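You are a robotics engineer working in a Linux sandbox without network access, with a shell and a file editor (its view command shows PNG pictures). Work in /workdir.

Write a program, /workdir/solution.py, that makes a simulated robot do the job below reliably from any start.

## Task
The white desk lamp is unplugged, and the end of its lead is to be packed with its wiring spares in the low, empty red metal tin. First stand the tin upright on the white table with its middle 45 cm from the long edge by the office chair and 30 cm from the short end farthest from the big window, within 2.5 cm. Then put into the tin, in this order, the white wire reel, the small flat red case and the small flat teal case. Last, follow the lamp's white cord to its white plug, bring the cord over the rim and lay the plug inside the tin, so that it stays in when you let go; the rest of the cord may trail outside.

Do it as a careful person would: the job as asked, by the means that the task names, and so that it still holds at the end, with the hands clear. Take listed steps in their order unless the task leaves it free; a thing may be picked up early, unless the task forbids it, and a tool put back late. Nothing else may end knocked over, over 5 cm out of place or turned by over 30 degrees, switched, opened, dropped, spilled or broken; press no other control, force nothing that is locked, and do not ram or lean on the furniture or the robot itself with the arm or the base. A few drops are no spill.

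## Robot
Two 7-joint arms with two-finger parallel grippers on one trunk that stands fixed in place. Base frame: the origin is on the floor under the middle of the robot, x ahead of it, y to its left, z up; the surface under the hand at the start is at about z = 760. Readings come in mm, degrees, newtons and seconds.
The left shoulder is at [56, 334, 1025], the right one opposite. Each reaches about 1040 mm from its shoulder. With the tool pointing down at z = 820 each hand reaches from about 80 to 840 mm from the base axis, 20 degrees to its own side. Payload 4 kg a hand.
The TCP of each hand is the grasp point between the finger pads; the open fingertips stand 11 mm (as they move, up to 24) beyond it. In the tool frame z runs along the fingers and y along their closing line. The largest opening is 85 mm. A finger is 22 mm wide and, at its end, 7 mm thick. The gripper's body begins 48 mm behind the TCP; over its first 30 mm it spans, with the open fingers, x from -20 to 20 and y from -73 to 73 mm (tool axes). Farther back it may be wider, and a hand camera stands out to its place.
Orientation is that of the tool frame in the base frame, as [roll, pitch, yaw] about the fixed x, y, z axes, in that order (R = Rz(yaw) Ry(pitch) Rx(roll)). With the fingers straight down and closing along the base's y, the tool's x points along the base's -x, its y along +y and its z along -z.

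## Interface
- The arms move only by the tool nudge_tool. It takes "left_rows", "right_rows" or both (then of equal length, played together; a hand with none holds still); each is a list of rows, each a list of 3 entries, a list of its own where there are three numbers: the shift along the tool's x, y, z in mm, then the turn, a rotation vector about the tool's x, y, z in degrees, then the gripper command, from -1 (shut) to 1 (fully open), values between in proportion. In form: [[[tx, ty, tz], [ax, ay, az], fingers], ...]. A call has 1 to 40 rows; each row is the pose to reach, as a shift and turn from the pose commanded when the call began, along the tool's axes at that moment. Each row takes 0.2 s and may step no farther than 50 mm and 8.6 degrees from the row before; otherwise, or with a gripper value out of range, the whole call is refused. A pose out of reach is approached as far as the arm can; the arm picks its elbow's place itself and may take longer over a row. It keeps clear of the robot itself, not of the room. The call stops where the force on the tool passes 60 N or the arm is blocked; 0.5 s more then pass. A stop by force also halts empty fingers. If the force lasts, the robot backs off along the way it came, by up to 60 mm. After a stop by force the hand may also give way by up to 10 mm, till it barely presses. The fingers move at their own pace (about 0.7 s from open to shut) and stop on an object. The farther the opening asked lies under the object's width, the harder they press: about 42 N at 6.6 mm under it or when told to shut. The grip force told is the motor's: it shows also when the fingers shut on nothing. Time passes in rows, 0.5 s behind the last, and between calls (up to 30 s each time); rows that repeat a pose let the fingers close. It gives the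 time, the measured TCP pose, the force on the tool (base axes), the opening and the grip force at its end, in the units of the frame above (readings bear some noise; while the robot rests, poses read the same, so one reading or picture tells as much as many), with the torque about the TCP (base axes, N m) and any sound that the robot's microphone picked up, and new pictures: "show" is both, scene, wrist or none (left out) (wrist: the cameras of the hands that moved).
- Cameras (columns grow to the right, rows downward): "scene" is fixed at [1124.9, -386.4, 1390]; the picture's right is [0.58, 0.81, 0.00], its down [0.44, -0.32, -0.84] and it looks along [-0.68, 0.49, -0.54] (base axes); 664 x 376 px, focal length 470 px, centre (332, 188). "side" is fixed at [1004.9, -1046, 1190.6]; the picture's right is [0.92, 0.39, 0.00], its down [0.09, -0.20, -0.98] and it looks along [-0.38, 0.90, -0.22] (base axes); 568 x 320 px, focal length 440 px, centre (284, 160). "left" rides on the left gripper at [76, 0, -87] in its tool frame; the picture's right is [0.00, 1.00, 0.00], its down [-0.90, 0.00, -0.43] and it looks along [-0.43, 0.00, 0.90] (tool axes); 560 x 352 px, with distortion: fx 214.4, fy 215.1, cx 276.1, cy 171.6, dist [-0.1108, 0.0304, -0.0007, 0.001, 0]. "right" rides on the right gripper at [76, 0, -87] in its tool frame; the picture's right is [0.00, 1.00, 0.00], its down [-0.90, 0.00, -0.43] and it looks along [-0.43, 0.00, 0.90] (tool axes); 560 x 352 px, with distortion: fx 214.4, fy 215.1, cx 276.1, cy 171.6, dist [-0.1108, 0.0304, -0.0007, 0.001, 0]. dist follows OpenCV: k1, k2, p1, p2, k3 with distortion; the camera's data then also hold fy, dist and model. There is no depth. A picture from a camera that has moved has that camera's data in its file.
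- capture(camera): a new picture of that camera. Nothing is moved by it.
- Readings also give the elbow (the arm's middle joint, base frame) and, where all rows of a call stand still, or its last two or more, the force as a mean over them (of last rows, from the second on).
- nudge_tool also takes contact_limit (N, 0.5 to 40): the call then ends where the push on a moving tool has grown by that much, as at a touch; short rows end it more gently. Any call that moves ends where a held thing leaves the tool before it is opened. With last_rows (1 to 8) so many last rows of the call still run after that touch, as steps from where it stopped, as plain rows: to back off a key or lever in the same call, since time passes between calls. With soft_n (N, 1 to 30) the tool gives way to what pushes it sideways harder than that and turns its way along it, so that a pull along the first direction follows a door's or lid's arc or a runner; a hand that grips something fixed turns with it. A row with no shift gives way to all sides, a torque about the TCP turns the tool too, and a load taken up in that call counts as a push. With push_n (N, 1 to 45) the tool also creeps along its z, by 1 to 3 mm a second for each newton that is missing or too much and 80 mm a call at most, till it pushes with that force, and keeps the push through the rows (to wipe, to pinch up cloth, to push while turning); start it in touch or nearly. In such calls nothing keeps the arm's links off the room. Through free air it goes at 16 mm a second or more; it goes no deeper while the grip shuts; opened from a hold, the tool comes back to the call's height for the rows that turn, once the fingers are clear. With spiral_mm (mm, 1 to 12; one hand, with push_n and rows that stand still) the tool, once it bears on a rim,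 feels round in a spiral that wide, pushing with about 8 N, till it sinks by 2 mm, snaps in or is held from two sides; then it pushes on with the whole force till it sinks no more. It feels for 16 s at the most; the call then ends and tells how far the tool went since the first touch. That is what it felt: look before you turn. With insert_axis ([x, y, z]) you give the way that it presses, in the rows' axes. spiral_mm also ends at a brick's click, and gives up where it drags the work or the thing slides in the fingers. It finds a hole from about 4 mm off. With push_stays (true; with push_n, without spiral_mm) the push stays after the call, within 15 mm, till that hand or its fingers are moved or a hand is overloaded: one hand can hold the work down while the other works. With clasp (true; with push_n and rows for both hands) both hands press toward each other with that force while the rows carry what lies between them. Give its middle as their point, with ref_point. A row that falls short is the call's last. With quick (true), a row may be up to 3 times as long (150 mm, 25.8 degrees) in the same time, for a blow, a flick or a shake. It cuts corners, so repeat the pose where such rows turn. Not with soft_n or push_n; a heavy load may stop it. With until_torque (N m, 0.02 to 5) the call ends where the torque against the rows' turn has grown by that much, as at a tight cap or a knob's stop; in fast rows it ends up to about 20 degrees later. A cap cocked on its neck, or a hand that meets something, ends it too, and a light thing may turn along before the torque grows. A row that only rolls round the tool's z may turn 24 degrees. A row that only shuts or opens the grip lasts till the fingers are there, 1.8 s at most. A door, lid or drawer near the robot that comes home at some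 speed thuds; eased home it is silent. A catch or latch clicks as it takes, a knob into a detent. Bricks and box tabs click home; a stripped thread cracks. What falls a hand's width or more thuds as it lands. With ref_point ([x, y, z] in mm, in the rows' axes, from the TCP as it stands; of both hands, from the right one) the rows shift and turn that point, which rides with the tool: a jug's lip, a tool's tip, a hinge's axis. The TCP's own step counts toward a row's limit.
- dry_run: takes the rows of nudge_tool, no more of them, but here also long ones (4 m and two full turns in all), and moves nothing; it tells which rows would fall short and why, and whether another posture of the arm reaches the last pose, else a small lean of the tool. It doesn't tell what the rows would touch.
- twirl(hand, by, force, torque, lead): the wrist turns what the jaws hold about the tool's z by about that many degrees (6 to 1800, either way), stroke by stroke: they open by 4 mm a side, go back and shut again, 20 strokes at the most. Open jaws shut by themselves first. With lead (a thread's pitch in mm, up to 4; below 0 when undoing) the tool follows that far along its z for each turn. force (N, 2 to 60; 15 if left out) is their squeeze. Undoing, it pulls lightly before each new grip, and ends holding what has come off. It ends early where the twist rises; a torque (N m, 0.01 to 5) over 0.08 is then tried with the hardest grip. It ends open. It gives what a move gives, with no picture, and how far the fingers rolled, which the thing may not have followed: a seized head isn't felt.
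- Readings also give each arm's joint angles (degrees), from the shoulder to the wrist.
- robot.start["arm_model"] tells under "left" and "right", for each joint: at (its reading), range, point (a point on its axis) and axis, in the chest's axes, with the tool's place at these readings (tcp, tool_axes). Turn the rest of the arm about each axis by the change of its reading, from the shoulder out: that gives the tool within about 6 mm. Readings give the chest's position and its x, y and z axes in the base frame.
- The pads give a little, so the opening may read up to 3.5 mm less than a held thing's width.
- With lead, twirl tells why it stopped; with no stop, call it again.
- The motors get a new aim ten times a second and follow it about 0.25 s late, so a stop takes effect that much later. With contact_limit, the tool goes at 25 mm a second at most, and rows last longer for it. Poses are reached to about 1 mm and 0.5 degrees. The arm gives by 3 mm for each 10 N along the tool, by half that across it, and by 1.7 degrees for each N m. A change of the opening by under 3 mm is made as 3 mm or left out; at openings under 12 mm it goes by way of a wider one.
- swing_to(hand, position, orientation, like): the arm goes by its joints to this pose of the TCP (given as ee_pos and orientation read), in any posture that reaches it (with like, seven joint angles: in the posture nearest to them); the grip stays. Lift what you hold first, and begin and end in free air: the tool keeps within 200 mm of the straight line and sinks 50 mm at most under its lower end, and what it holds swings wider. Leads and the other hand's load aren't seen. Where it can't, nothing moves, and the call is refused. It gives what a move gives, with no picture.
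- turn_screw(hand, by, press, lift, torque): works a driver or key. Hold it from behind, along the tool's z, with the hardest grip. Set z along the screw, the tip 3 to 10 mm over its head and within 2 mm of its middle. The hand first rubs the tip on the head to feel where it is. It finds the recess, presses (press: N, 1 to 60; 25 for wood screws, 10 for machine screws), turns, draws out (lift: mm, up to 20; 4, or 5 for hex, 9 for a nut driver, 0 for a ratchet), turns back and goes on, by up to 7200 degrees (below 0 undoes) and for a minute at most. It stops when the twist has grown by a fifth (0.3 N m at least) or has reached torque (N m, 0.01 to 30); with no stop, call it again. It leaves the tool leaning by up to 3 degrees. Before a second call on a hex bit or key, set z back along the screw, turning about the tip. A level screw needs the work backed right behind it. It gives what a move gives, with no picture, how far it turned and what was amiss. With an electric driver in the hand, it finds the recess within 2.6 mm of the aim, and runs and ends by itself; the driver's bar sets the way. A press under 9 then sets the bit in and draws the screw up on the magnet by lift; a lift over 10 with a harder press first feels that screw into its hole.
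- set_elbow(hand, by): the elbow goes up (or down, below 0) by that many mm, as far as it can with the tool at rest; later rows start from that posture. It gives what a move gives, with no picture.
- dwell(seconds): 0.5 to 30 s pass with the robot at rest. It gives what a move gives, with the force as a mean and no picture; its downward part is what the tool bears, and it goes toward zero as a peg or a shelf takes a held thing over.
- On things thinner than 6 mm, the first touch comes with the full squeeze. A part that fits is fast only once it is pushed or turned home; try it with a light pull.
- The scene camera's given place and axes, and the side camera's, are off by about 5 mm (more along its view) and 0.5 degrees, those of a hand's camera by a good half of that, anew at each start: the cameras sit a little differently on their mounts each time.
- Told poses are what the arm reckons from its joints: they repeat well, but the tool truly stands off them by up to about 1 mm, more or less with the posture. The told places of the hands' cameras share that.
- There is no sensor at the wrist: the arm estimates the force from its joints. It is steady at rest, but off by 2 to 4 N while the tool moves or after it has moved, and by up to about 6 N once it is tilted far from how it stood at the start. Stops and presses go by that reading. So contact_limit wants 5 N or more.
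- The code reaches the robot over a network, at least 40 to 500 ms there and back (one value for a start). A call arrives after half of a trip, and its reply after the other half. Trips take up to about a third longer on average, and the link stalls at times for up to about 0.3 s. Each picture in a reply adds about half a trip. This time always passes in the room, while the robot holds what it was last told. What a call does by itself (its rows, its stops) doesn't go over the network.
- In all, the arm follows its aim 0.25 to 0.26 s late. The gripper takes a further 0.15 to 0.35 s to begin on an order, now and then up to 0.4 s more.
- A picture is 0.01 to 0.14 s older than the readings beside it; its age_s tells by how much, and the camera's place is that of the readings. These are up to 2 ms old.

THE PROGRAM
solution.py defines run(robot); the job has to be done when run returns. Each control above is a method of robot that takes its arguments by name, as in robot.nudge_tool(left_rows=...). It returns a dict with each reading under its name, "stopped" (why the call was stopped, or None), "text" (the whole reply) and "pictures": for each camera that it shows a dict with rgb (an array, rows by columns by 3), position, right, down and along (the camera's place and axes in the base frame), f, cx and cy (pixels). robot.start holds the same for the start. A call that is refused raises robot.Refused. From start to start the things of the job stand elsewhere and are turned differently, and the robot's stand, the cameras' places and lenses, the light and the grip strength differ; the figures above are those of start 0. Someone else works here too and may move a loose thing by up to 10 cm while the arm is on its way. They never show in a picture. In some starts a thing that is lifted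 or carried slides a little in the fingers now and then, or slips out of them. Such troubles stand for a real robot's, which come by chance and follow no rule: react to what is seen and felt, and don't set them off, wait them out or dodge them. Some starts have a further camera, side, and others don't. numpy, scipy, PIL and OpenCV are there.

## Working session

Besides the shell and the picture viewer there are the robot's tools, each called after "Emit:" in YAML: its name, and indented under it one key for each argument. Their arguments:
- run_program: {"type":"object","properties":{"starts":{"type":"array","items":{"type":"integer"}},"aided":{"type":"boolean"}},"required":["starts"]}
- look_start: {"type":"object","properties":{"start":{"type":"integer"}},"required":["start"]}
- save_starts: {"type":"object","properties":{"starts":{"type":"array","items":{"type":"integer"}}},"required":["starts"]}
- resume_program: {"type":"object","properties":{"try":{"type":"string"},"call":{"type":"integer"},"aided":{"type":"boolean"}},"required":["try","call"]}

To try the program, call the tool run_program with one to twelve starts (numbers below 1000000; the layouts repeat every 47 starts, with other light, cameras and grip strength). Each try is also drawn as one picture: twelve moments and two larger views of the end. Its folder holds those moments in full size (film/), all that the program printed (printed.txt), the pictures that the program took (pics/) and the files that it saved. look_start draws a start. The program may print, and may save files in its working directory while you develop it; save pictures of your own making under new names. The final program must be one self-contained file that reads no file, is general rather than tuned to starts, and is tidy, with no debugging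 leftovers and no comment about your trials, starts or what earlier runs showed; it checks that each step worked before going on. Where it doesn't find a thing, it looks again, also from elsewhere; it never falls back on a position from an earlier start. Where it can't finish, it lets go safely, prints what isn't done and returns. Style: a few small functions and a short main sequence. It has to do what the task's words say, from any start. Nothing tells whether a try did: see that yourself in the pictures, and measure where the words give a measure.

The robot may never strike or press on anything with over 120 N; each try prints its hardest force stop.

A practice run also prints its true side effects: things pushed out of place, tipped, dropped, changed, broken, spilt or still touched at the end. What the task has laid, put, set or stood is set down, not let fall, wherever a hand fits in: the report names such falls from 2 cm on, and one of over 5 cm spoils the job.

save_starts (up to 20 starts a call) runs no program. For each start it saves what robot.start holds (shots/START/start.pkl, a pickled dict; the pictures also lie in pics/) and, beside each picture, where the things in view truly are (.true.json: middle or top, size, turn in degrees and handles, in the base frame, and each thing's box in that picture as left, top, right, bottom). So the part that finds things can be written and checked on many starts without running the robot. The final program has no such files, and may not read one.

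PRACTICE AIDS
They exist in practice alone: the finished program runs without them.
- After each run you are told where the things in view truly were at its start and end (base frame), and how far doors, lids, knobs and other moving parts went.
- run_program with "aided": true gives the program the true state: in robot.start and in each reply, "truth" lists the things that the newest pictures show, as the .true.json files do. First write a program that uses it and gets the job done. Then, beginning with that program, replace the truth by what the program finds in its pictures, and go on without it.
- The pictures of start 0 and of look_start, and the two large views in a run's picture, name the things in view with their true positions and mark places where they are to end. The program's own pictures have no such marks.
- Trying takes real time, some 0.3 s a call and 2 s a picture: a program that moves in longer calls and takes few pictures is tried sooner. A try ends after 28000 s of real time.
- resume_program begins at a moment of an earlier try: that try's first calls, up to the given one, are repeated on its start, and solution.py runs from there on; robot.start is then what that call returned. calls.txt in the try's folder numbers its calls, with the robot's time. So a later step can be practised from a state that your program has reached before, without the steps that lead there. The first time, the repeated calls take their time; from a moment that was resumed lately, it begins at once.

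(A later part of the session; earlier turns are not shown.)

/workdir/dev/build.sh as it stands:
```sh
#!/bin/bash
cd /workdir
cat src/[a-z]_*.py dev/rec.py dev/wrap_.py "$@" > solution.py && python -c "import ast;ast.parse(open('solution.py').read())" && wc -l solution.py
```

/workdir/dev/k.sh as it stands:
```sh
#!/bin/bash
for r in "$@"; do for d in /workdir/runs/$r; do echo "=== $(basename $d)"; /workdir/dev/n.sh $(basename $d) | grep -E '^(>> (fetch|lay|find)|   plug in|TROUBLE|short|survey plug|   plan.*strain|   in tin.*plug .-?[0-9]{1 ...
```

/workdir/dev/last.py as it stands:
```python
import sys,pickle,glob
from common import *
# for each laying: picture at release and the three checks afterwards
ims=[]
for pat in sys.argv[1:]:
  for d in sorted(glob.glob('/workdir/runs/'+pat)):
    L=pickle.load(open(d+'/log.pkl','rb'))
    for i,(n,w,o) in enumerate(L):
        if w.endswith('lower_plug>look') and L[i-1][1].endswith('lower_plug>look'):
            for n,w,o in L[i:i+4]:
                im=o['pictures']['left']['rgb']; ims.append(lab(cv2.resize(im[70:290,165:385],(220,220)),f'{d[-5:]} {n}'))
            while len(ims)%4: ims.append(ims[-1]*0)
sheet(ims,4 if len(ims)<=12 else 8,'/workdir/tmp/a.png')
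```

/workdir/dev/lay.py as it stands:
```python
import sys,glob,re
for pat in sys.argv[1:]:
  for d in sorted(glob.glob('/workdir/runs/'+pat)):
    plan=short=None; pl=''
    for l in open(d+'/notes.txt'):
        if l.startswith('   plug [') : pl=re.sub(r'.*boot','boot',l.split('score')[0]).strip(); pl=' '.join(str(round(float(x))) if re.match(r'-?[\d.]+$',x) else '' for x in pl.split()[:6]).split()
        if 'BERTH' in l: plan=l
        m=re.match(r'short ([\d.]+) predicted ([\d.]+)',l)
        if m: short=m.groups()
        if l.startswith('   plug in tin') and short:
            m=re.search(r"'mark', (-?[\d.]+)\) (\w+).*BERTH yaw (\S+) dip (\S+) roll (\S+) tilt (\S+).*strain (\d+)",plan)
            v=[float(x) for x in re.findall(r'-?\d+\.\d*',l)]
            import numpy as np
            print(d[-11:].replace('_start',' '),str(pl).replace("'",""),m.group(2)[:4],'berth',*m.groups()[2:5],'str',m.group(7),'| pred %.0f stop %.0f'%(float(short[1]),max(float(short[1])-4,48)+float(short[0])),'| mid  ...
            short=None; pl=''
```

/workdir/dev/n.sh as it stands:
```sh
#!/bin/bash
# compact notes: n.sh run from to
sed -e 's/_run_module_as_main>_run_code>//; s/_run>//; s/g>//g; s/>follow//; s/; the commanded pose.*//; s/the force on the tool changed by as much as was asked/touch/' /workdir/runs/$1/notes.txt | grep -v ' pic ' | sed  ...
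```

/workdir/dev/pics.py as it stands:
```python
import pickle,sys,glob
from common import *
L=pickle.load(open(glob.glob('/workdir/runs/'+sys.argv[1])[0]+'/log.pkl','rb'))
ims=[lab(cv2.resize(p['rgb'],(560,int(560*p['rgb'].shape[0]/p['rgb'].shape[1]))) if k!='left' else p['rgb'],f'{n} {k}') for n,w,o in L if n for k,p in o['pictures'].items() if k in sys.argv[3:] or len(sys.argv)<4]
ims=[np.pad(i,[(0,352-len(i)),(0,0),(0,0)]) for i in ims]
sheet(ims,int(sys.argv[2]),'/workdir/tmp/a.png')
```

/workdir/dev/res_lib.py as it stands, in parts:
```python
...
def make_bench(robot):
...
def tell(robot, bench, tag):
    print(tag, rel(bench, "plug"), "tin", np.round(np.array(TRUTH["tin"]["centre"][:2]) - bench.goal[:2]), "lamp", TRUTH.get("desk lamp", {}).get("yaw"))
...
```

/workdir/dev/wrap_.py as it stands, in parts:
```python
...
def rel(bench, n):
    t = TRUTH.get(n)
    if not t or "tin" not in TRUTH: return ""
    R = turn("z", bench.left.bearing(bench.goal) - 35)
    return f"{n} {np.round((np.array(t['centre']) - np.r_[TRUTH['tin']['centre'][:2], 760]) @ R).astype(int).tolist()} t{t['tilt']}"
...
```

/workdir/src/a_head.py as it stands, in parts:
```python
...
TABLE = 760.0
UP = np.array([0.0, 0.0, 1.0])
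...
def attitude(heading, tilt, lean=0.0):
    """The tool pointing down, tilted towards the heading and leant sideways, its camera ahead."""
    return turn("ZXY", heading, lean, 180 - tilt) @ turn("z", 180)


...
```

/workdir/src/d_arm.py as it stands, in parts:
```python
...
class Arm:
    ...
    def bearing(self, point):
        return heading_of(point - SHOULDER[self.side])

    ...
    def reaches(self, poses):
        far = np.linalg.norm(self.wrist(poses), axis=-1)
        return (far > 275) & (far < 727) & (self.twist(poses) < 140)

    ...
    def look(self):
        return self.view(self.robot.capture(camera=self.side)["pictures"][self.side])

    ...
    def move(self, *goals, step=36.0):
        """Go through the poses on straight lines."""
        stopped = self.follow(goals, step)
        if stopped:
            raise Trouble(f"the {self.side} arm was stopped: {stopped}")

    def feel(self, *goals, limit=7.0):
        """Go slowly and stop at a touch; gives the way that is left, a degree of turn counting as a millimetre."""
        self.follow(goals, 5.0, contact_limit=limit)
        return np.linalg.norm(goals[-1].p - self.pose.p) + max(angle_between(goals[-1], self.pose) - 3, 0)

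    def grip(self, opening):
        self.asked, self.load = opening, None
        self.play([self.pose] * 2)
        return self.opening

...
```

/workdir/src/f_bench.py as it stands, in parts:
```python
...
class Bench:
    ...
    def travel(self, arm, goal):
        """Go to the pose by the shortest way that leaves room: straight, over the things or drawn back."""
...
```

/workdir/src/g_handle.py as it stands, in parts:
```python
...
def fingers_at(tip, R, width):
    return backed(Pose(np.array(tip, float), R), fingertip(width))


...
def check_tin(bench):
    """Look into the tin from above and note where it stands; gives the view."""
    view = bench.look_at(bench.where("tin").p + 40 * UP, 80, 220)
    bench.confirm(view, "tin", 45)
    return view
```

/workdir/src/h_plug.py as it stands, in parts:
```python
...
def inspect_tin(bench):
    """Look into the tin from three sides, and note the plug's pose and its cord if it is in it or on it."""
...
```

Emit:
run_program:
  starts: [79,78,104,77,82,50,108,95]

```text
start 79: the program ran to its end; ended at 622 s after 303 calls; force stops 0; side effects: none; picture: runs/027_start79/film.png
truly, at the start (base frame, mm): scrap tin middle [661.0, 33.0, 790.0], turned 157.0 degrees; art table top top [1082.0, -473.0, 760.0], turned -45.0 degrees; wire reel middle [657.0, -347.0, 770.0], turned -141.0 degrees; clip case middle [310.0, -64.0, 767.0], turned 136.0 degrees; washer case middle [767.0, -87.0, 767.0], turned -91.0 degrees; desk lamp plug middle [842.0, 154.0, 779.0], turned 23.0 degrees
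truly, at the end (base frame, mm): scrap tin middle [748.0, 77.0, 790.0], turned 169.0 degrees; art table top top [1082.0, -473.0, 760.0], turned -45.0 degrees; wire reel middle [756.0, 66.0, 774.0], turned 121.0 degrees; clip case middle [755.0, 68.0, 791.0], turned -149.0 degrees; washer case middle [757.0, 70.0, 805.0], turned -146.0 degrees; desk lamp plug middle [742.0, 97.0, 814.0], turned 25.0 degrees
truly, parts that move: desk lamp head turns from 0 (shut) to 70 (open) degrees: -0 at the start, -0 to -0 on the way, -0 at the end; desk lamp switch slides from 0 (shut) to 16 (open) mm: 0 at the start, 0 to 0 on the way, 0 at the end; stapler arm turns from 0 (shut) to 9 (open) degrees: -0 at the start, -0 to -0 on the way, -0 at the end
Trouble in laying the plug into the tin: the plug doesn't go down into the tin.
Trouble in laying the plug into the tin: the plug doesn't lie down in the tin.
The tin stands at its place, packed.

start 78: the program ran to its end; ended at 754 s after 331 calls; force stops 0; side effects: none; picture: runs/027_start78/film.png
truly, at the start (base frame, mm): scrap tin middle [742.0, 336.0, 790.0], turned 89.0 degrees; art table top top [1153.0, -403.0, 760.0], turned -45.0 degrees; wire reel middle [747.0, -272.0, 770.0], turned -145.0 degrees; clip case middle [702.0, -112.0, 767.0], turned -7.0 degrees; washer case middle [815.0, -121.0, 767.0], turned -91.0 degrees; desk lamp plug middle [962.0, 111.0, 779.0], turned 24.0 degrees
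truly, at the end (base frame, mm): scrap tin middle [821.0, 145.0, 790.0], turned 22.0 degrees; art table top top [1153.0, -403.0, 760.0], turned -45.0 degrees; wire reel middle [817.0, 132.0, 774.0], turned 91.0 degrees; clip case middle [821.0, 134.0, 791.0], turned 172.0 degrees; washer case middle [821.0, 130.0, 805.0], turned 177.0 degrees; desk lamp plug middle [794.0, 149.0, 825.0], turned 53.0 degrees
truly, parts that move: desk lamp head turns from 0 (shut) to 70 (open) degrees: -0 at the start, -0 to -0 on the way, -0 at the end; desk lamp switch slides from 0 (shut) to 16 (open) mm: 0 at the start, 0 to 0 on the way, 0 at the end; stapler arm turns from 0 (shut) to 9 (open) degrees: -0 at the start, -0 to -0 on the way, -0 at the end
Trouble in standing the tin at its place: the tin isn't as it was last seen.
Trouble in laying the plug into the tin: the plug doesn't lie down in the tin.
Trouble in laying the plug into the tin: the grip on the plug is 0 mm wide.
Trouble in laying the plug into the tin: the plug doesn't lie down in the tin.
The tin stands at its place, packed.

start 104: the program ran to its end; ended at 377 s after 216 calls; force stops 0; side effects: none; picture: runs/027_start104/film.png
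truly, at the start (base frame, mm): scrap tin middle [721.0, -74.0, 790.0], turned -10.0 degrees; wire reel middle [586.0, -276.0, 770.0], turned -26.0 degrees; clip case middle [495.0, 197.0, 767.0], turned 62.0 degrees; washer case middle [598.0, -152.0, 767.0], turned -25.0 degrees; desk lamp plug middle [932.0, 107.0, 779.0], turned 32.0 degrees; thread spool middle [750.0, -353.0, 782.0], turned -45.0 degrees
truly, at the end (base frame, mm): scrap tin middle [781.0, 106.0, 790.0], turned 3.0 degrees; art table top top [1117.0, -438.0, 760.0], turned -45.0 degrees; wire reel middle [788.0, 95.0, 774.0], turned -114.0 degrees; clip case middle [788.0, 96.0, 791.0], turned 35.0 degrees; washer case middle [790.0, 93.0, 805.0], turned 32.0 degrees; desk lamp plug middle [770.0, 132.0, 819.0], turned 92.0 degrees
truly, parts that move: desk lamp head turns from 0 (shut) to 70 (open) degrees: -0 at the start, -0 to -0 on the way, -0 at the end; desk lamp switch slides from 0 (shut) to 16 (open) mm: 0 at the start, 0 to 0 on the way, 0 at the end; stapler arm turns from 0 (shut) to 9 (open) degrees: -0 at the start, -0 to -0 on the way, -0 at the end
Trouble in laying the plug into the tin: the plug doesn't lie down in the tin.
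The tin stands at its place, packed.

start 77: the program ran to its end; ended at 344 s after 202 calls; force stops 0; side effects: none; picture: runs/027_start77/film.png
truly, at the start (base frame, mm): scrap tin middle [649.0, -5.0, 790.0], turned 105.0 degrees; art table top top [1117.0, -438.0, 760.0], turned -45.0 degrees; wire reel middle [657.0, -350.0, 770.0], turned 149.0 degrees; clip case middle [423.0, 34.0, 767.0], turned -28.0 degrees; washer case middle [835.0, -99.0, 767.0], turned -19.0 degrees; desk lamp plug middle [1017.0, 498.0, 779.0], turned -85.0 degrees
truly, at the end (base frame, mm): scrap tin middle [789.0, 116.0, 790.0], turned 125.0 degrees; art table top top [1117.0, -438.0, 760.0], turned -45.0 degrees; wire reel middle [798.0, 106.0, 774.0], turned 104.0 degrees; clip case middle [798.0, 106.0, 791.0], turned 43.0 degrees; washer case middle [800.0, 104.0, 805.0], turned -134.0 degrees; desk lamp plug middle [768.0, 127.0, 806.0], turned -45.0 degrees
truly, parts that move: desk lamp head turns from 0 (shut) to 70 (open) degrees: -0 at the start, -0 to -0 on the way, -0 at the end; desk lamp switch slides from 0 (shut) to 16 (open) mm: 0 at the start, 0 to 0 on the way, 0 at the end; stapler arm turns from 0 (shut) to 9 (open) degrees: -0 at the start, -0 to -0 on the way, -0 at the end
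Trouble in putting the reel into the tin: the reel left the fingers.
The tin stands at its place, packed.

start 82: the program ran to its end; ended at 441 s after 214 calls; force stops 0; side effects: none; picture: runs/027_start82/film.png
truly, at the start (base frame, mm): scrap tin middle [662.0, -82.0, 790.0], turned -9.0 degrees; wire reel middle [637.0, -373.0, 770.0], turned -33.0 degrees; clip case middle [567.0, -169.0, 767.0], turned 173.0 degrees; washer case middle [735.0, -269.0, 767.0], turned -90.0 degrees; desk lamp plug middle [975.0, 457.0, 781.0], turned 105.0 degrees; thread spool middle [714.0, -389.0, 782.0], turned -45.0 degrees
truly, at the end (base frame, mm): scrap tin middle [753.0, 77.0, 790.0], turned 19.0 degrees; art table top top [1082.0, -473.0, 760.0], turned -45.0 degrees; wire reel middle [763.0, 67.0, 774.0], turned -108.0 degrees; clip case middle [762.0, 69.0, 791.0], turned -136.0 degrees; washer case middle [764.0, 64.0, 807.0], turned -138.0 degrees; desk lamp plug middle [744.0, 96.0, 810.0], turned 132.0 degrees
truly, parts that move: desk lamp head turns from 0 (shut) to 70 (open) degrees: -0 at the start, -0 to -0 on the way, -0 at the end; desk lamp switch slides from 0 (shut) to 16 (open) mm: 0 at the start, 0 to 0 on the way, 0 at the end; stapler arm turns from 0 (shut) to 9 (open) degrees: -0 at the start, -0 to -0 on the way, -0 at the end
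The tin stands at its place, packed.

start 50: the program ran to its end; ended at 363 s after 195 calls; force stops 0; side effects: none; picture: runs/027_start50/film.png
truly, at the start (base frame, mm): scrap tin middle [441.0, 112.0, 790.0], turned -40.0 degrees; wire reel middle [443.0, -111.0, 770.0], turned -12.0 degrees; clip case middle [375.0, -18.0, 767.0], turned 164.0 degrees; washer case middle [580.0, -28.0, 767.0], turned 122.0 degrees; desk lamp plug middle [1018.0, 499.0, 778.0], turned -80.0 degrees
truly, at the end (base frame, mm): scrap tin middle [788.0, 110.0, 790.0], turned -36.0 degrees; art table top top [1117.0, -438.0, 760.0], turned -45.0 degrees; wire reel middle [794.0, 99.0, 774.0], turned -29.0 degrees; clip case middle [794.0, 98.0, 791.0], turned -153.0 degrees; washer case middle [796.0, 95.0, 807.0], turned 27.0 degrees; desk lamp plug middle [771.0, 125.0, 812.0], turned -63.0 degrees
truly, parts that move: desk lamp head turns from 0 (shut) to 70 (open) degrees: -0 at the start, -0 to -0 on the way, -0 at the end; desk lamp switch slides from 0 (shut) to 16 (open) mm: 0 at the start, 0 to 0 on the way, 0 at the end
Trouble in putting the reel into the tin: the reel isn't as it was last seen.
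The tin stands at its place, packed.

start 108: the program ran to its end; ended at 410 s after 211 calls; force stops 0; side effects: none; picture: runs/027_start108/film.png
truly, at the start (base frame, mm): scrap tin middle [767.0, -34.0, 790.0], turned -53.0 degrees; art table top top [1082.0, -473.0, 760.0], turned -45.0 degrees; wire reel middle [560.0, 31.0, 770.0], turned -105.0 degrees; clip case middle [619.0, -85.0, 767.0], turned 85.0 degrees; washer case middle [680.0, -285.0, 767.0], turned 31.0 degrees; desk lamp plug middle [982.0, 460.0, 776.0], turned -67.0 degrees
truly, at the end (base frame, mm): scrap tin middle [750.0, 70.0, 790.0], turned -41.0 degrees; art table top top [1082.0, -473.0, 760.0], turned -45.0 degrees; wire reel middle [758.0, 58.0, 774.0], turned -127.0 degrees; clip case middle [757.0, 59.0, 791.0], turned 33.0 degrees; washer case middle [758.0, 56.0, 805.0], turned 32.0 degrees; desk lamp plug middle [742.0, 84.0, 809.0], turned 29.0 degrees
truly, parts that move: desk lamp head turns from 0 (shut) to 70 (open) degrees: -0 at the start, -0 to -0 on the way, -0 at the end; desk lamp switch slides from 0 (shut) to 16 (open) mm: 0 at the start, 0 to 0 on the way, 0 at the end
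Trouble in laying the plug into the tin: the plug doesn't lie down in the tin.
The tin stands at its place, packed.

start 95: the program ran to its end; ended at 300 s after 169 calls; force stops 0; side effects: none; picture: runs/027_start95/film.png
truly, at the start (base frame, mm): scrap tin middle [674.0, 117.0, 790.0], turned 96.0 degrees; art table top top [1082.0, -474.0, 760.0], turned -45.0 degrees; wire reel middle [626.0, -43.0, 770.0], turned -98.0 degrees; clip case middle [480.0, 108.0, 767.0], turned 62.0 degrees; washer case middle [624.0, -284.0, 767.0], turned -58.0 degrees; desk lamp plug middle [1027.0, 380.0, 780.0], turned -155.0 degrees
truly, at the end (base frame, mm): scrap tin middle [754.0, 80.0, 790.0], turned 80.0 degrees; art table top top [1082.0, -474.0, 760.0], turned -45.0 degrees; wire reel middle [758.0, 66.0, 774.0], turned -140.0 degrees; clip case middle [757.0, 69.0, 791.0], turned 16.0 degrees; washer case middle [758.0, 65.0, 805.0], turned -162.0 degrees; desk lamp plug middle [744.0, 96.0, 810.0], turned -152.0 degrees
truly, parts that move: desk lamp head turns from 0 (shut) to 70 (open) degrees: -0 at the start, -0 to -0 on the way, -0 at the end; desk lamp switch slides from 0 (shut) to 16 (open) mm: 0 at the start, 0 to 0 on the way, 0 at the end
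The tin stands at its place, packed.
```

```bash
cd /workdir; python dev/lay.py '027*'; dev/k.sh '027*78' '027*79' '027*104' '027*108'
```

```text
27 104 [-10, -19, -1] side berth 0 15 0 str 42 | pred 59 stop 64 | mid -11,-4,63 yaw 37 dip -0 up 1.0 sc 190
27 104  side berth 90 15 0 str 59 | pred 52 stop 78 | mid -28,6,62 yaw 53 dip -6 up 1.0 sc 197
27 108 [-114, 53, 17] side berth -0 75 0 str 46 | pred 60 stop 77 | mid -21,-2,74 yaw -18 dip 53 up 0.6 sc 141
27 108  side berth 0 15 0 str 39 | pred 59 stop 67 | mid -21,-2,58 yaw -6 dip 24 up 0.9 sc 148
027 50 [-102, 44, -1] side berth -90 60 0 str 38 | pred 58 stop 60 | mid -22,-9,57 yaw -81 dip 53 up 0.5 sc 163
027 77 [-98, 48, 2] side berth -75 60 -0 str 27 | pred 54 stop 70 | mid -22,-12,48 yaw -76 dip 37 up 0.8 sc 157
027 78 [-41, -23, 0] side berth -0 15 0 str 38 | pred 59 stop 63 | mid -14,-13,64 yaw 17 dip 0 up 0.9 sc 212
027 78  side berth 90 15 0 str 81 | pred 52 stop 72 | mid -1,34,68 yaw 41 dip -24 up 0.8 sc 93
027 78  side berth 180 15 -0 str 36 | pred 57 stop 72 | mid -22,-18,68 yaw 18 dip -17 up 0.9 sc 194
027 79 [-68, -18, 0] side berth 75 15 0 str 110 | pred 59 stop 76 | mid -22,4,66 yaw 18 dip -24 up 0.9 sc 172
027 79  side berth -0 0 0 str 34 | pred 61 stop 67 | mid -18,5,56 yaw -11 dip 12 up 1.0 sc 188
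027 82 [100, -10, 0] side berth 90 15 0 str 59 | pred 52 stop 68 | mid -21,-2,54 yaw 107 dip 0 up 1.0 sc 184
027 95 [180, -32, 1] side berth 180 0 0 str 58 | pred 62 stop 66 | mid -20,-0,54 yaw 174 dip -12 up 1.0 sc 181
=== 027_start78
survey plug [439.7 522.4  21.3] 199.3
TROUBLE the tin isn't as it was last seen
>> fetch_near reel
short 1.8
>> fetch_near red case
short 0.5
>> fetch_near teal case
short 0.8
>> lay_plug
   plan ('left', 66, 23.4, [280.0, 448.0, 69.0], 'mark', -53.0) side askew 29 tip 0,-8 tilt 42 lean -9 twist 34 gap 20 BERTH yaw -15 dip 0 roll 0 tilt 60 lean 0 twist 52 strain 34
>> fetch_plug
   plan ('left', 66, 20.8, [199.0, 629.0, 28.0], 'mark', -66.6) side askew 0 tip -5,-8 tilt 42 lean -9 twist 34 gap 15 strain 29
   plan ('left', 66, 12.2, [280.0, 448.0, 62.0], 'mark', -14.2) side askew 18 tip 10,9 tilt 16 lean -16 twist 78 gap 30 BERTH yaw -0 dip 15 roll 0 tilt 39 lean 0 twist 36 strain 38
short 8.6 predicted 58.8
   plug in tin [-14.1 -13.   63.5] body [-13.5 -16.   72.5] cord [1.  0.3 0. ] top [ 0.1 -0.3  0.9] 211.6
TROUBLE the plug doesn't lie down in the tin
>> lay_plug
   plug in tin [-14.4 -13.   63.4] body [-13.7 -15.8  72.4] cord [ 1.   0.3 -0. ] top [ 0.1 -0.3  1. ] 202.9
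   plan ('left', 66, 13.3, [282.0, 450.0, 59.0], 'mark', -22.0) side askew 18 tip 10,0 tilt 15 lean -7 twist 7 gap 14 BERTH yaw 90 dip 15 roll 0 tilt 27 lean 0 twist 54 strain 78
TROUBLE the grip on the plug is 0 mm wide
>> lay_plug
   plug in tin [ -2.6 -15.9  72.3] body [  0.6 -19.8  80.3] cord [ 0.9  0.4 -0.2] top [ 0.3 -0.4  0.8] 176.4
   plan ('left', 66, 14.3, [282.0, 450.0, 59.0], 'mark', -29.5) side askew 18 tip -10,-4 tilt 17 lean -15 twist 32 gap 20 BERTH yaw 90 dip 15 roll 0 tilt 39 lean 0 twist 56 strain 81
short 24.2 predicted 51.6
   plug in tin [-0.9 34.1 68.5] body [-1.  39.6 76.3] cord [ 0.7  0.6 -0.4] top [-0.   0.6  0.8] 92.9
TROUBLE the plug doesn't lie down in the tin
>> lay_plug
   plug in tin [ 8.8 35.8 70.9] body [10.5 38.3 79.9] cord [-0.8 -0.6  0.3] top [0.2 0.3 0.9] 114.1
   plan ('left', 60, 7.2, [278.0, 451.0, 60.0], 'mark', -11.3) side askew 8 tip 10,9 tilt 30 lean -1 twist 4 gap 16 BERTH yaw 180 dip 15 roll -0 tilt 33 lean 0 twist 36 strain 36
short 19.3 predicted 56.9
   plug in tin [-21.7 -17.9  68.2] body [-18.6 -19.6  77. ] cord [ 0.9  0.3 -0.3] top [ 0.3 -0.2  0.9] 194.3
=== 027_start79
survey plug [316.9 568.8  29.5] 227.8
>> fetch_plug
   plan ('left', 60, 6.9, [209.0, 610.0, 29.0], 'mark', -42.1) side askew 0 tip -10,0 tilt 35 lean 0 twist 57 gap 30 strain 9
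>> fetch_near reel
short 1.0
short 0.4
>> fetch_near teal case
short 0.8
>> lay_plug
   plan ('left', 60, 10.7, [283.0, 456.0, 62.0], 'mark', -12.4) side askew 11 tip 5,9 tilt 11 lean -7 twist 98 gap 30 BERTH yaw -0 dip 15 roll 0 tilt 27 lean 0 twist 36 strain 38
short 26.7 predicted 58.8
TROUBLE the plug doesn't go down into the tin
>> lay_plug
   plan ('left', 60, 5.3, [284.0, 455.0, 62.0], 'mark', -23.8) side askew 0 tip -10,-0 tilt 6 lean -0 twist 108 gap 30 BERTH yaw 75 dip 15 roll 0 tilt 27 lean 0 twist 40 strain 110
short 21.1 predicted 58.8
   plug in tin [-21.8   4.2  66.2] body [-19.6   7.5  74.8] cord [ 0.9  0.3 -0.4] top [0.2 0.4 0.9] 171.9
TROUBLE the plug doesn't lie down in the tin
>> lay_plug
   plug in tin [-22.1   3.9  66.1] body [-19.7   7.   74.7] cord [ 0.9  0.3 -0.4] top [0.3 0.3 0.9] 164.9
   plan ('left', 60, 11.5, [290.0, 449.0, 64.0], 'mark', -41.7) side askew 8 tip 0,-4 tilt 14 lean 4 twist 7 gap 19 BERTH yaw -0 dip 0 roll 0 tilt 36 lean 0 twist 36 strain 34
short 9.6 predicted 61.0
   plug in tin [-17.5   5.3  56.2] body [-19.    5.6  65.5] cord [ 1.  -0.2  0.2] top [-0.2  0.   1. ] 187.8
>> lay_plug
   plug in tin [-19.2   4.6  56.6] body [-20.5   4.8  66. ] cord [ 1.  -0.1  0.1] top [-0.1  0.   1. ] 186.1
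=== 027_start104
survey plug [415.3 549.5  27.3] 198.2
>> fetch_near reel
short 0.8
short 1.0
short 1.4
>> lay_plug
   plan ('left', 60, 16.1, [281.0, 449.0, 64.0], 'mark', -44.8) side askew 11 tip 10,-0 tilt 48 lean 1 twist 31 gap 23 BERTH yaw 0 dip 0 roll 0 tilt 72 lean 0 twist 36 strain 31
>> fetch_plug
   plan ('left', 60, 12.9, [209.0, 610.0, 29.0], 'mark', -53.7) side askew 0 tip 0,-8 tilt 48 lean 1 twist 31 gap 16 strain 19
   plan ('left', 60, 6.1, [281.0, 449.0, 62.0], 'mark', -8.5) side askew 11 tip 5,9 tilt 9 lean -6 twist 43 gap 30 BERTH yaw 0 dip 15 roll 0 tilt 39 lean 0 twist 36 strain 42
short 9.0 predicted 58.8
   plug in tin [-10.8  -3.5  62.9] body [-9.4 -5.4 72.1] cord [ 0.8  0.6 -0. ] top [ 0.2 -0.2  1. ] 190.2
TROUBLE the plug doesn't lie down in the tin
>> lay_plug
   plug in tin [-10.9  -4.8  62.3] body [-9.5 -6.6 71.6] cord [ 0.8  0.6 -0. ] top [ 0.1 -0.2  1. ] 185.3
   plan ('left', 66, 14.8, [281.0, 451.0, 59.0], 'mark', -18.6) side askew 18 tip 10,0 tilt 13 lean -3 twist 13 gap 16 BERTH yaw 90 dip 15 roll 0 tilt 27 lean 0 twist 54 strain 59
short 29.8 predicted 51.6
   plug in tin [-27.9   6.4  61.9] body [-26.1   5.7  71.2] cord [ 0.6  0.8 -0.1] top [ 0.2 -0.1  1. ] 196.8
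=== 027_start108
survey plug [199.5 897.5  23.8] 270.9
short 0.7
short 1.1
>> fetch_near teal case
short 0.6
>> lay_plug
   plan ('left', 30, 23.1, [282.0, 455.0, 59.0], 'mark', -33.0) sleeve askew 0 tip -6,-26 tilt 40 lean 13 twist 43 gap 15 BERTH yaw -75 dip 60 roll -0 tilt 24 lean 10 twist 93 strain 61
>> fetch_plug
   plan ('left', 60, 7.3, [173.0, 642.0, 32.0], 'mark', -60.9) side askew 0 tip -10,-4 tilt 51 lean -1 twist 17 gap -0 strain 11
   plan ('left', 60, 22.6, [282.0, 455.0, 63.0], 'mark', -29.2) side askew 11 tip 15,0 tilt 10 lean -10 twist 122 gap 30 BERTH yaw -0 dip 75 roll 0 tilt 15 lean 0 twist 36 strain 46
short 21.3 predicted 60.0
   plug in tin [-20.9  -1.8  74. ] body [-28.3  -0.2  79.7] cord [ 0.6 -0.2  0.8] top [-0.8  0.2  0.6] 140.9
TROUBLE the plug doesn't lie down in the tin
>> lay_plug
   plug in tin [-20.9  -1.8  74.2] body [-28.3  -0.3  80. ] cord [ 0.6 -0.1  0.8] top [-0.8  0.2  0.6] 142.0
   plan ('left', 60, 9.4, [288.0, 455.0, 62.0], 'mark', -15.5) side askew 0 tip 10,9 tilt 52 lean -1 twist 50 gap 17 BERTH yaw 0 dip 15 roll 0 tilt 15 lean 0 twist 36 strain 39
short 12.1 predicted 58.8
   plug in tin [-21.1  -2.1  58.3] body [-24.5  -1.5  67.1] cord [ 0.9 -0.1  0.4] top [-0.4  0.1  0.9] 147.8
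```

View /workdir/runs/027_start78/film.png

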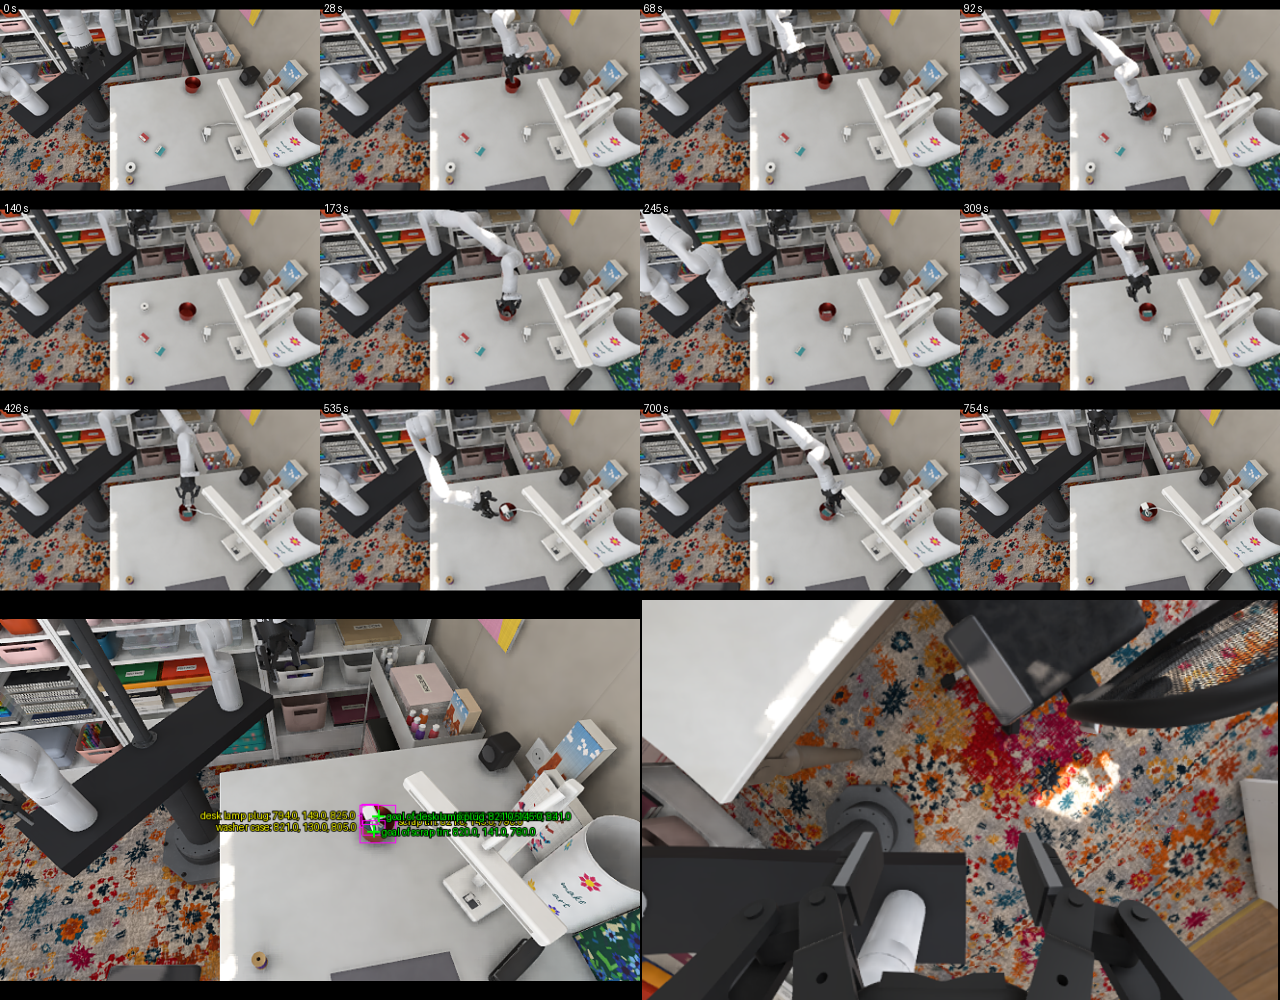

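```bash
cd /workdir/dev; python last.py '027*78' '027*104' '027*79'
```

```text
(no output)
```

View /workdir/tmp/a.png

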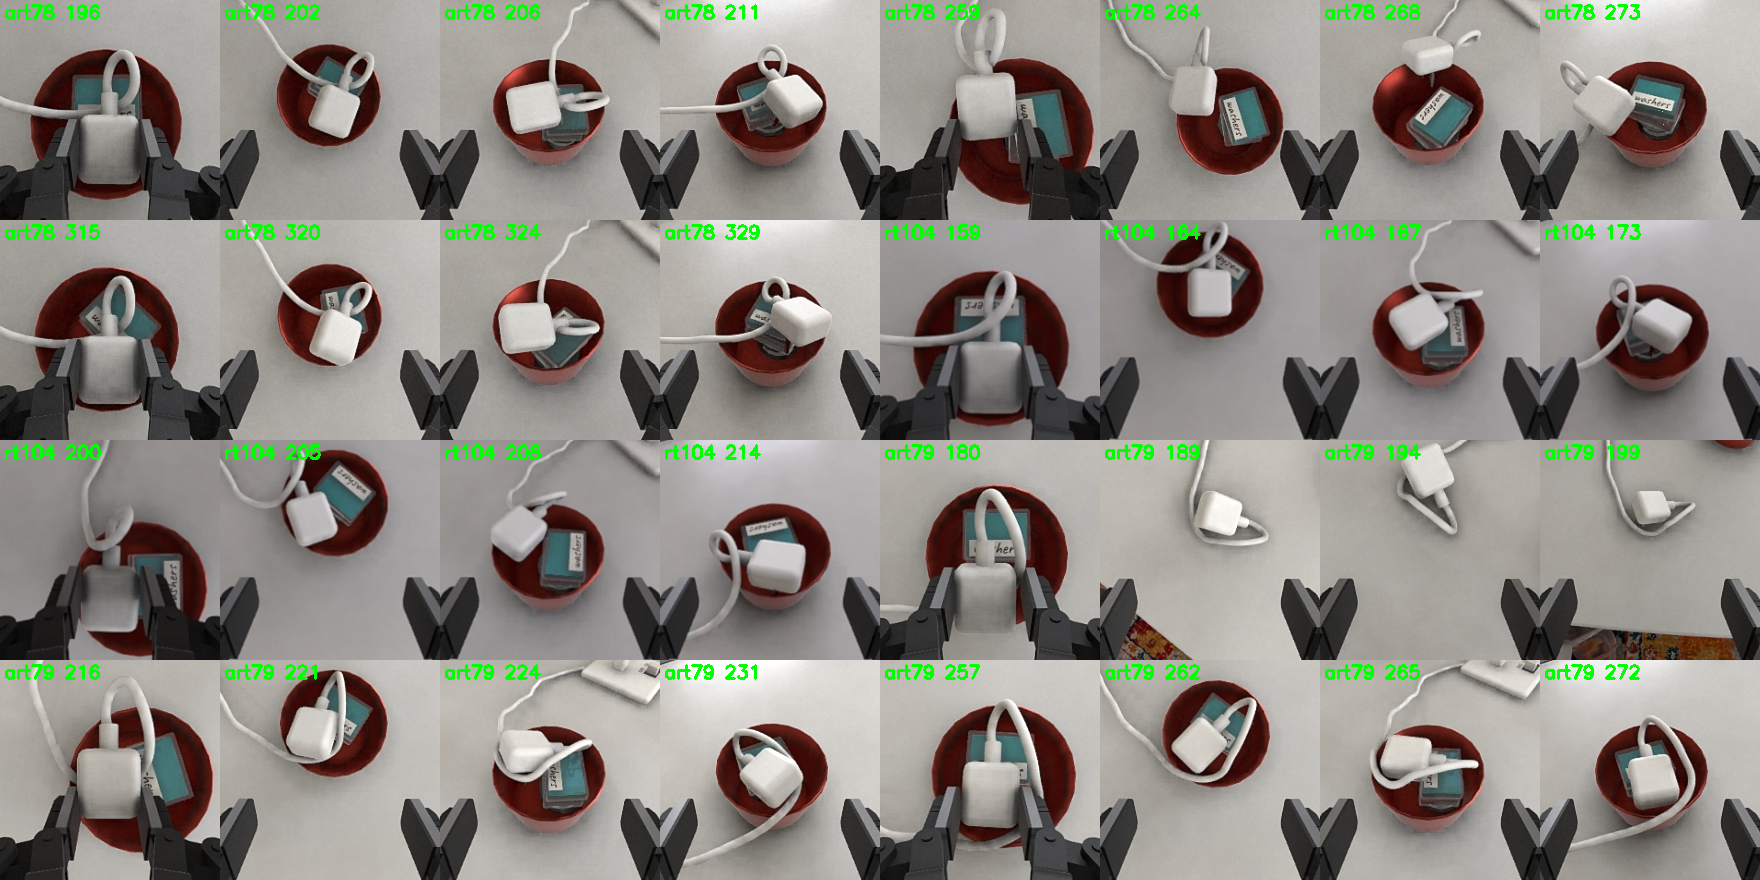

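```bash
cd /workdir; cat runs/024_start28/printed.txt | head; dev/n.sh 024_start28 | grep -A14 'tuck>feel' | cut -c1-190 | tail -22; cat runs/026_start30/printed.txt | head; cat runs/025_start31/printed.txt | head;  cd dev; python pics.py '024*' 4
```

```text
before plug [-18, -7, 50] t15 tin [0. 0.] lamp -45.0
   pressed: tip at 64 plug [-15, -6, 42] t18 [-0.1, -1.3, 1.1]
after 7 plug [-18, -8, 50] t15 tin [-1. -1.] lamp -45.0
   pressed: tip at 62 plug [-20, -4, 40] t9 [-0.9, -1.1, 3.3]
Traceback (most recent call last):
  File "solution.py", line 1443, in run
23 RESUME>tuck>move l t 332.8 [721.0, 92.9, 899.1] [179.9, -9.9, -19.8] F [0.1, -1.6, -0.2] w 0.0 27.1 [28, 55, 23, 48, -21, 70, 10] 1264  
>> check_tin
24 check_tin>look_at>travel>move l t 335.0 [683.8, 99.8, 903.8] [-179.9, -25.5, -20.3] F [0.4, -2.0, 2.4] w 85.3 0.0 [33, 40, 22, 84, -26, 35, 20] 1345  
   fit tin 1 115 [747.   72.5] err [ 1.  -3.5] -0.0
   in tin: reel [13, 1, 14] t0 red case [14, 0, 31] t0 teal case [16, 1, 45] t0 plug [-18, -8, 50] t15 tin-goal [-1. -1.] tilt 0
>> inspect_tin
>> check_tin
26 check_tin>look_at>travel>move l t 336.4 [683.4, 96.8, 906.4] [-179.9, -25.5, -20.8] F [-0.1, -3.5, 0.3] w 85.3 0.1 [33, 40, 22, 83, -26, 35, 20] 1346  
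   fit tin 1 115 [746.7  72.9] err [ 0.7 -3.1] -0.0
   in tin: reel [13, 1, 14] t0 red case [14, 0, 31] t0 teal case [16, 1, 45] t0 plug [-18, -8, 50] t15 tin-goal [-1. -1.] tilt 0
28 inspect_tin>look_at>travel>move l t 339.5 [687.6, 33.7, 900.4] [179.8, -60.4, 34.2] F [-1.0, -3.3, 1.1] w 85.3 0.1 [78, 82, 83, 72, -28, 47, -65] 1081  
29 RESUME>inspect_tin>look_at>travel>raise_elbow l t 343.6 [687.6, 33.0, 900.2] [179.6, -60.4, 34.2] F [-3.0, -2.2, 1.2] w 85.3 0.0 [56, 58, 17, 71, 57, 57, -117] 1244  
30 inspect_tin>look_at>travel>move l t 345.2 [687.6, 33.0, 866.8] [-179.5, -60.4, 33.9] F [-1.4, -2.1, 0.9] w 85.3 0.1 [56, 62, 18, 70, 57, 56, -120] 1221  
32 inspect_tin>look_at>travel>move l t 346.5 [687.6, 33.5, 900.2] [-179.5, -60.3, 33.9] F [-2.2, -1.6, 1.6] w 85.3 0.0 [56, 59, 18, 70, 56, 58, -116] 1242  
--
43 RESUME>tuck>feel l t 373.5 [718.9, 89.1, 846.2] [179.9, -9.6, -20.4] F [-0.9, -1.1, 3.3] w 0.0 30.2 [23, 57, 8, 52, -8, 62, 4] 1254 stopped in row 9 (left hand): touch
45 RESUME>tuck>move l t 376.0 [719.5, 90.9, 898.2] [179.9, -10.3, -19.9] F [-0.9, -1.7, 0.9] w 0.0 29.9 [23, 54, 8, 49, -8, 67, 4] 1273  
>> check_tin
46 check_tin>look_at>travel>move l t 377.5 [682.0, 97.4, 905.7] [-179.9, -25.5, -20.9] F [-0.7, -1.9, 0.7] w 85.3 1.5 [25, 39, 8, 83, -10, 33, 8] 1352  
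   fit tin 1 11 [745.   87.7] err [-3.  62.7] -0.0
   fit tin 3 116 [748.9  21.3] err [ 0.9 -3.7] -0.0
   in tin: reel [10, 10, 14] t0 red case [8, 9, 31] t0 teal case [10, 15, 51] t8 plug [-11, -16, 41] t9 tin-goal [  1. -52.] tilt 0
before plug [-21, -5, 57] t65 tin [0. 0.] lamp -39.0
   pressed: tip at 99 plug [-22, -9, 52] t49 [0.1, 1.8, 4.5]
after 7 plug [-22, -10, 53] t50 tin [19. -1.] lamp -39.0
   pressed: tip at 84 plug [-22, -9, 53] t49 [-0.2, -0.8, 1.6]
after 14 plug [-22, -9, 53] t49 tin [19. -1.] lamp -39.0
before plug [-23, 3, 74] t48 tin [0. 0.] lamp -31.0
   pressed: tip at 85 plug [-25, -4, 59] t14 [2.1, -0.4, 2.7]
after 7 plug [-22, 2, 66] t40 tin [-1.  0.] lamp -31.0
   pressed: tip at 78 plug [-24, 5, 54] t33 [-0.7, -0.7, -0.1]
after 14 plug [-24, 5, 57] t39 tin [-1.  1.] lamp -31.0
```

View /workdir/tmp/a.png

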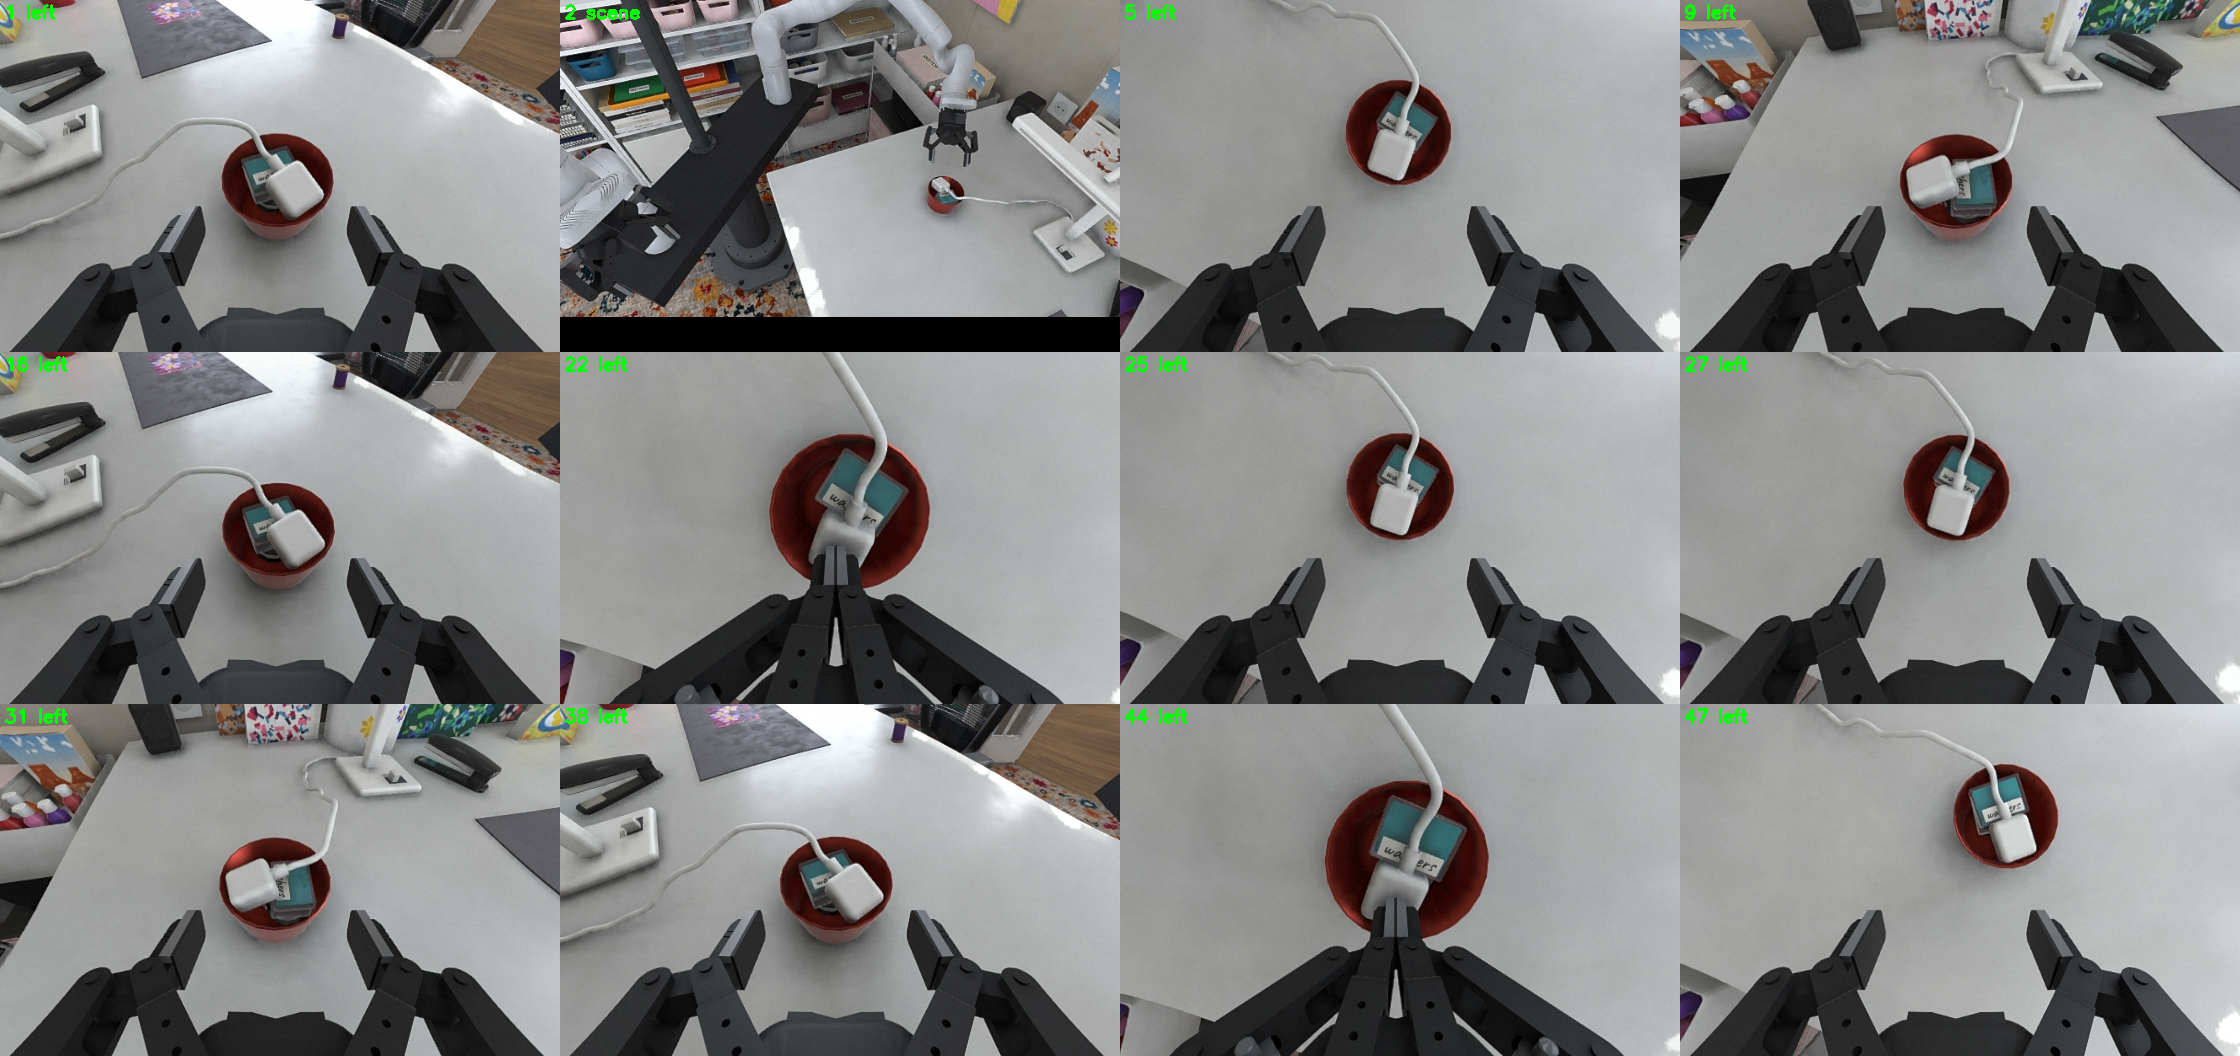

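```bash
cd /workdir; cat > dev/res6.py <<'E'
def tuck_plug(bench, limit):
    arm, plug = bench.left, bench.things["plug"]
    R = next(R for R in attitude(arm.bearing(plug.p), np.arange(10, 40)) if arm.reaches(fingers_at(plug.p + 60 * UP, R, 0)))
    bench.travel(arm, fingers_at(plug.p + 60 * UP, R, 0))
    arm.grip(0)
    arm.move(fingers_at(plug.p + 28 * UP, R, 0))
    low = np.r_[plug.p[:2], TABLE + 66]
    short = arm.feel(fingers_at(low, R, 0), limit=limit)
    arm.look(); print("   pressed: tip at", round(66 + short), rel(bench, "plug"), arm.reading["left_ft_force"])
    arm.move(fingers_at(plug.p + 20 * UP, R, 0), step=3)
    arm.move(fingers_at(plug.p + 70 * UP, R, 0), step=15)
def RESUME(robot):
    bench = make_bench(robot); tell(robot, bench, "before")
    for limit in (7, 12):
        inspect_tin(bench); tuck_plug(bench, limit); check_tin(bench); tell(robot, bench, f"after {limit}")
E
dev/build.sh dev/res_lib.py dev/res6.py; for r in 78 104 79 108; do echo $r; grep -n -B2 'plug in tin' runs/027_start$r/notes.txt | grep ' pic ' | cut -c1-30 | tr '\n' ' '; echo; done; sed -n 205,214p runs/027_start78/calls.txt | cut -c1-120
```

```text
1506 solution.py
78
302-211 pic ['left'] attempt>g 321-224 pic ['left'] g>lay_plu 350-244 pic ['left'] g>lay_plu 389-273 pic ['left'] attempt>g 428-299 pic ['left'] g>lay_plu 467-329 pic ['left'] attempt>g 
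104
241-173 pic ['left'] attempt>g 258-184 pic ['left'] g>lay_plu 297-214 pic ['left'] attempt>g 
79
317-231 pic ['left'] attempt>g 335-243 pic ['left'] g>lay_plu 373-272 pic ['left'] attempt>g 414-301 pic ['left'] g>lay_plu 
108
235-166 pic ['left'] attempt>g 254-179 pic ['left'] g>lay_plu 293-209 pic ['left'] attempt>g 
205 450.2 s set_elbow
206 450.7 s capture
207 454.4 s nudge_tool
208 457.0 s set_elbow
209 460.2 s nudge_tool
210 464.2 s set_elbow
211 464.8 s capture
212 470.2 s nudge_tool
213 472.4 s set_elbow
214 473.8 s nudge_tool
```

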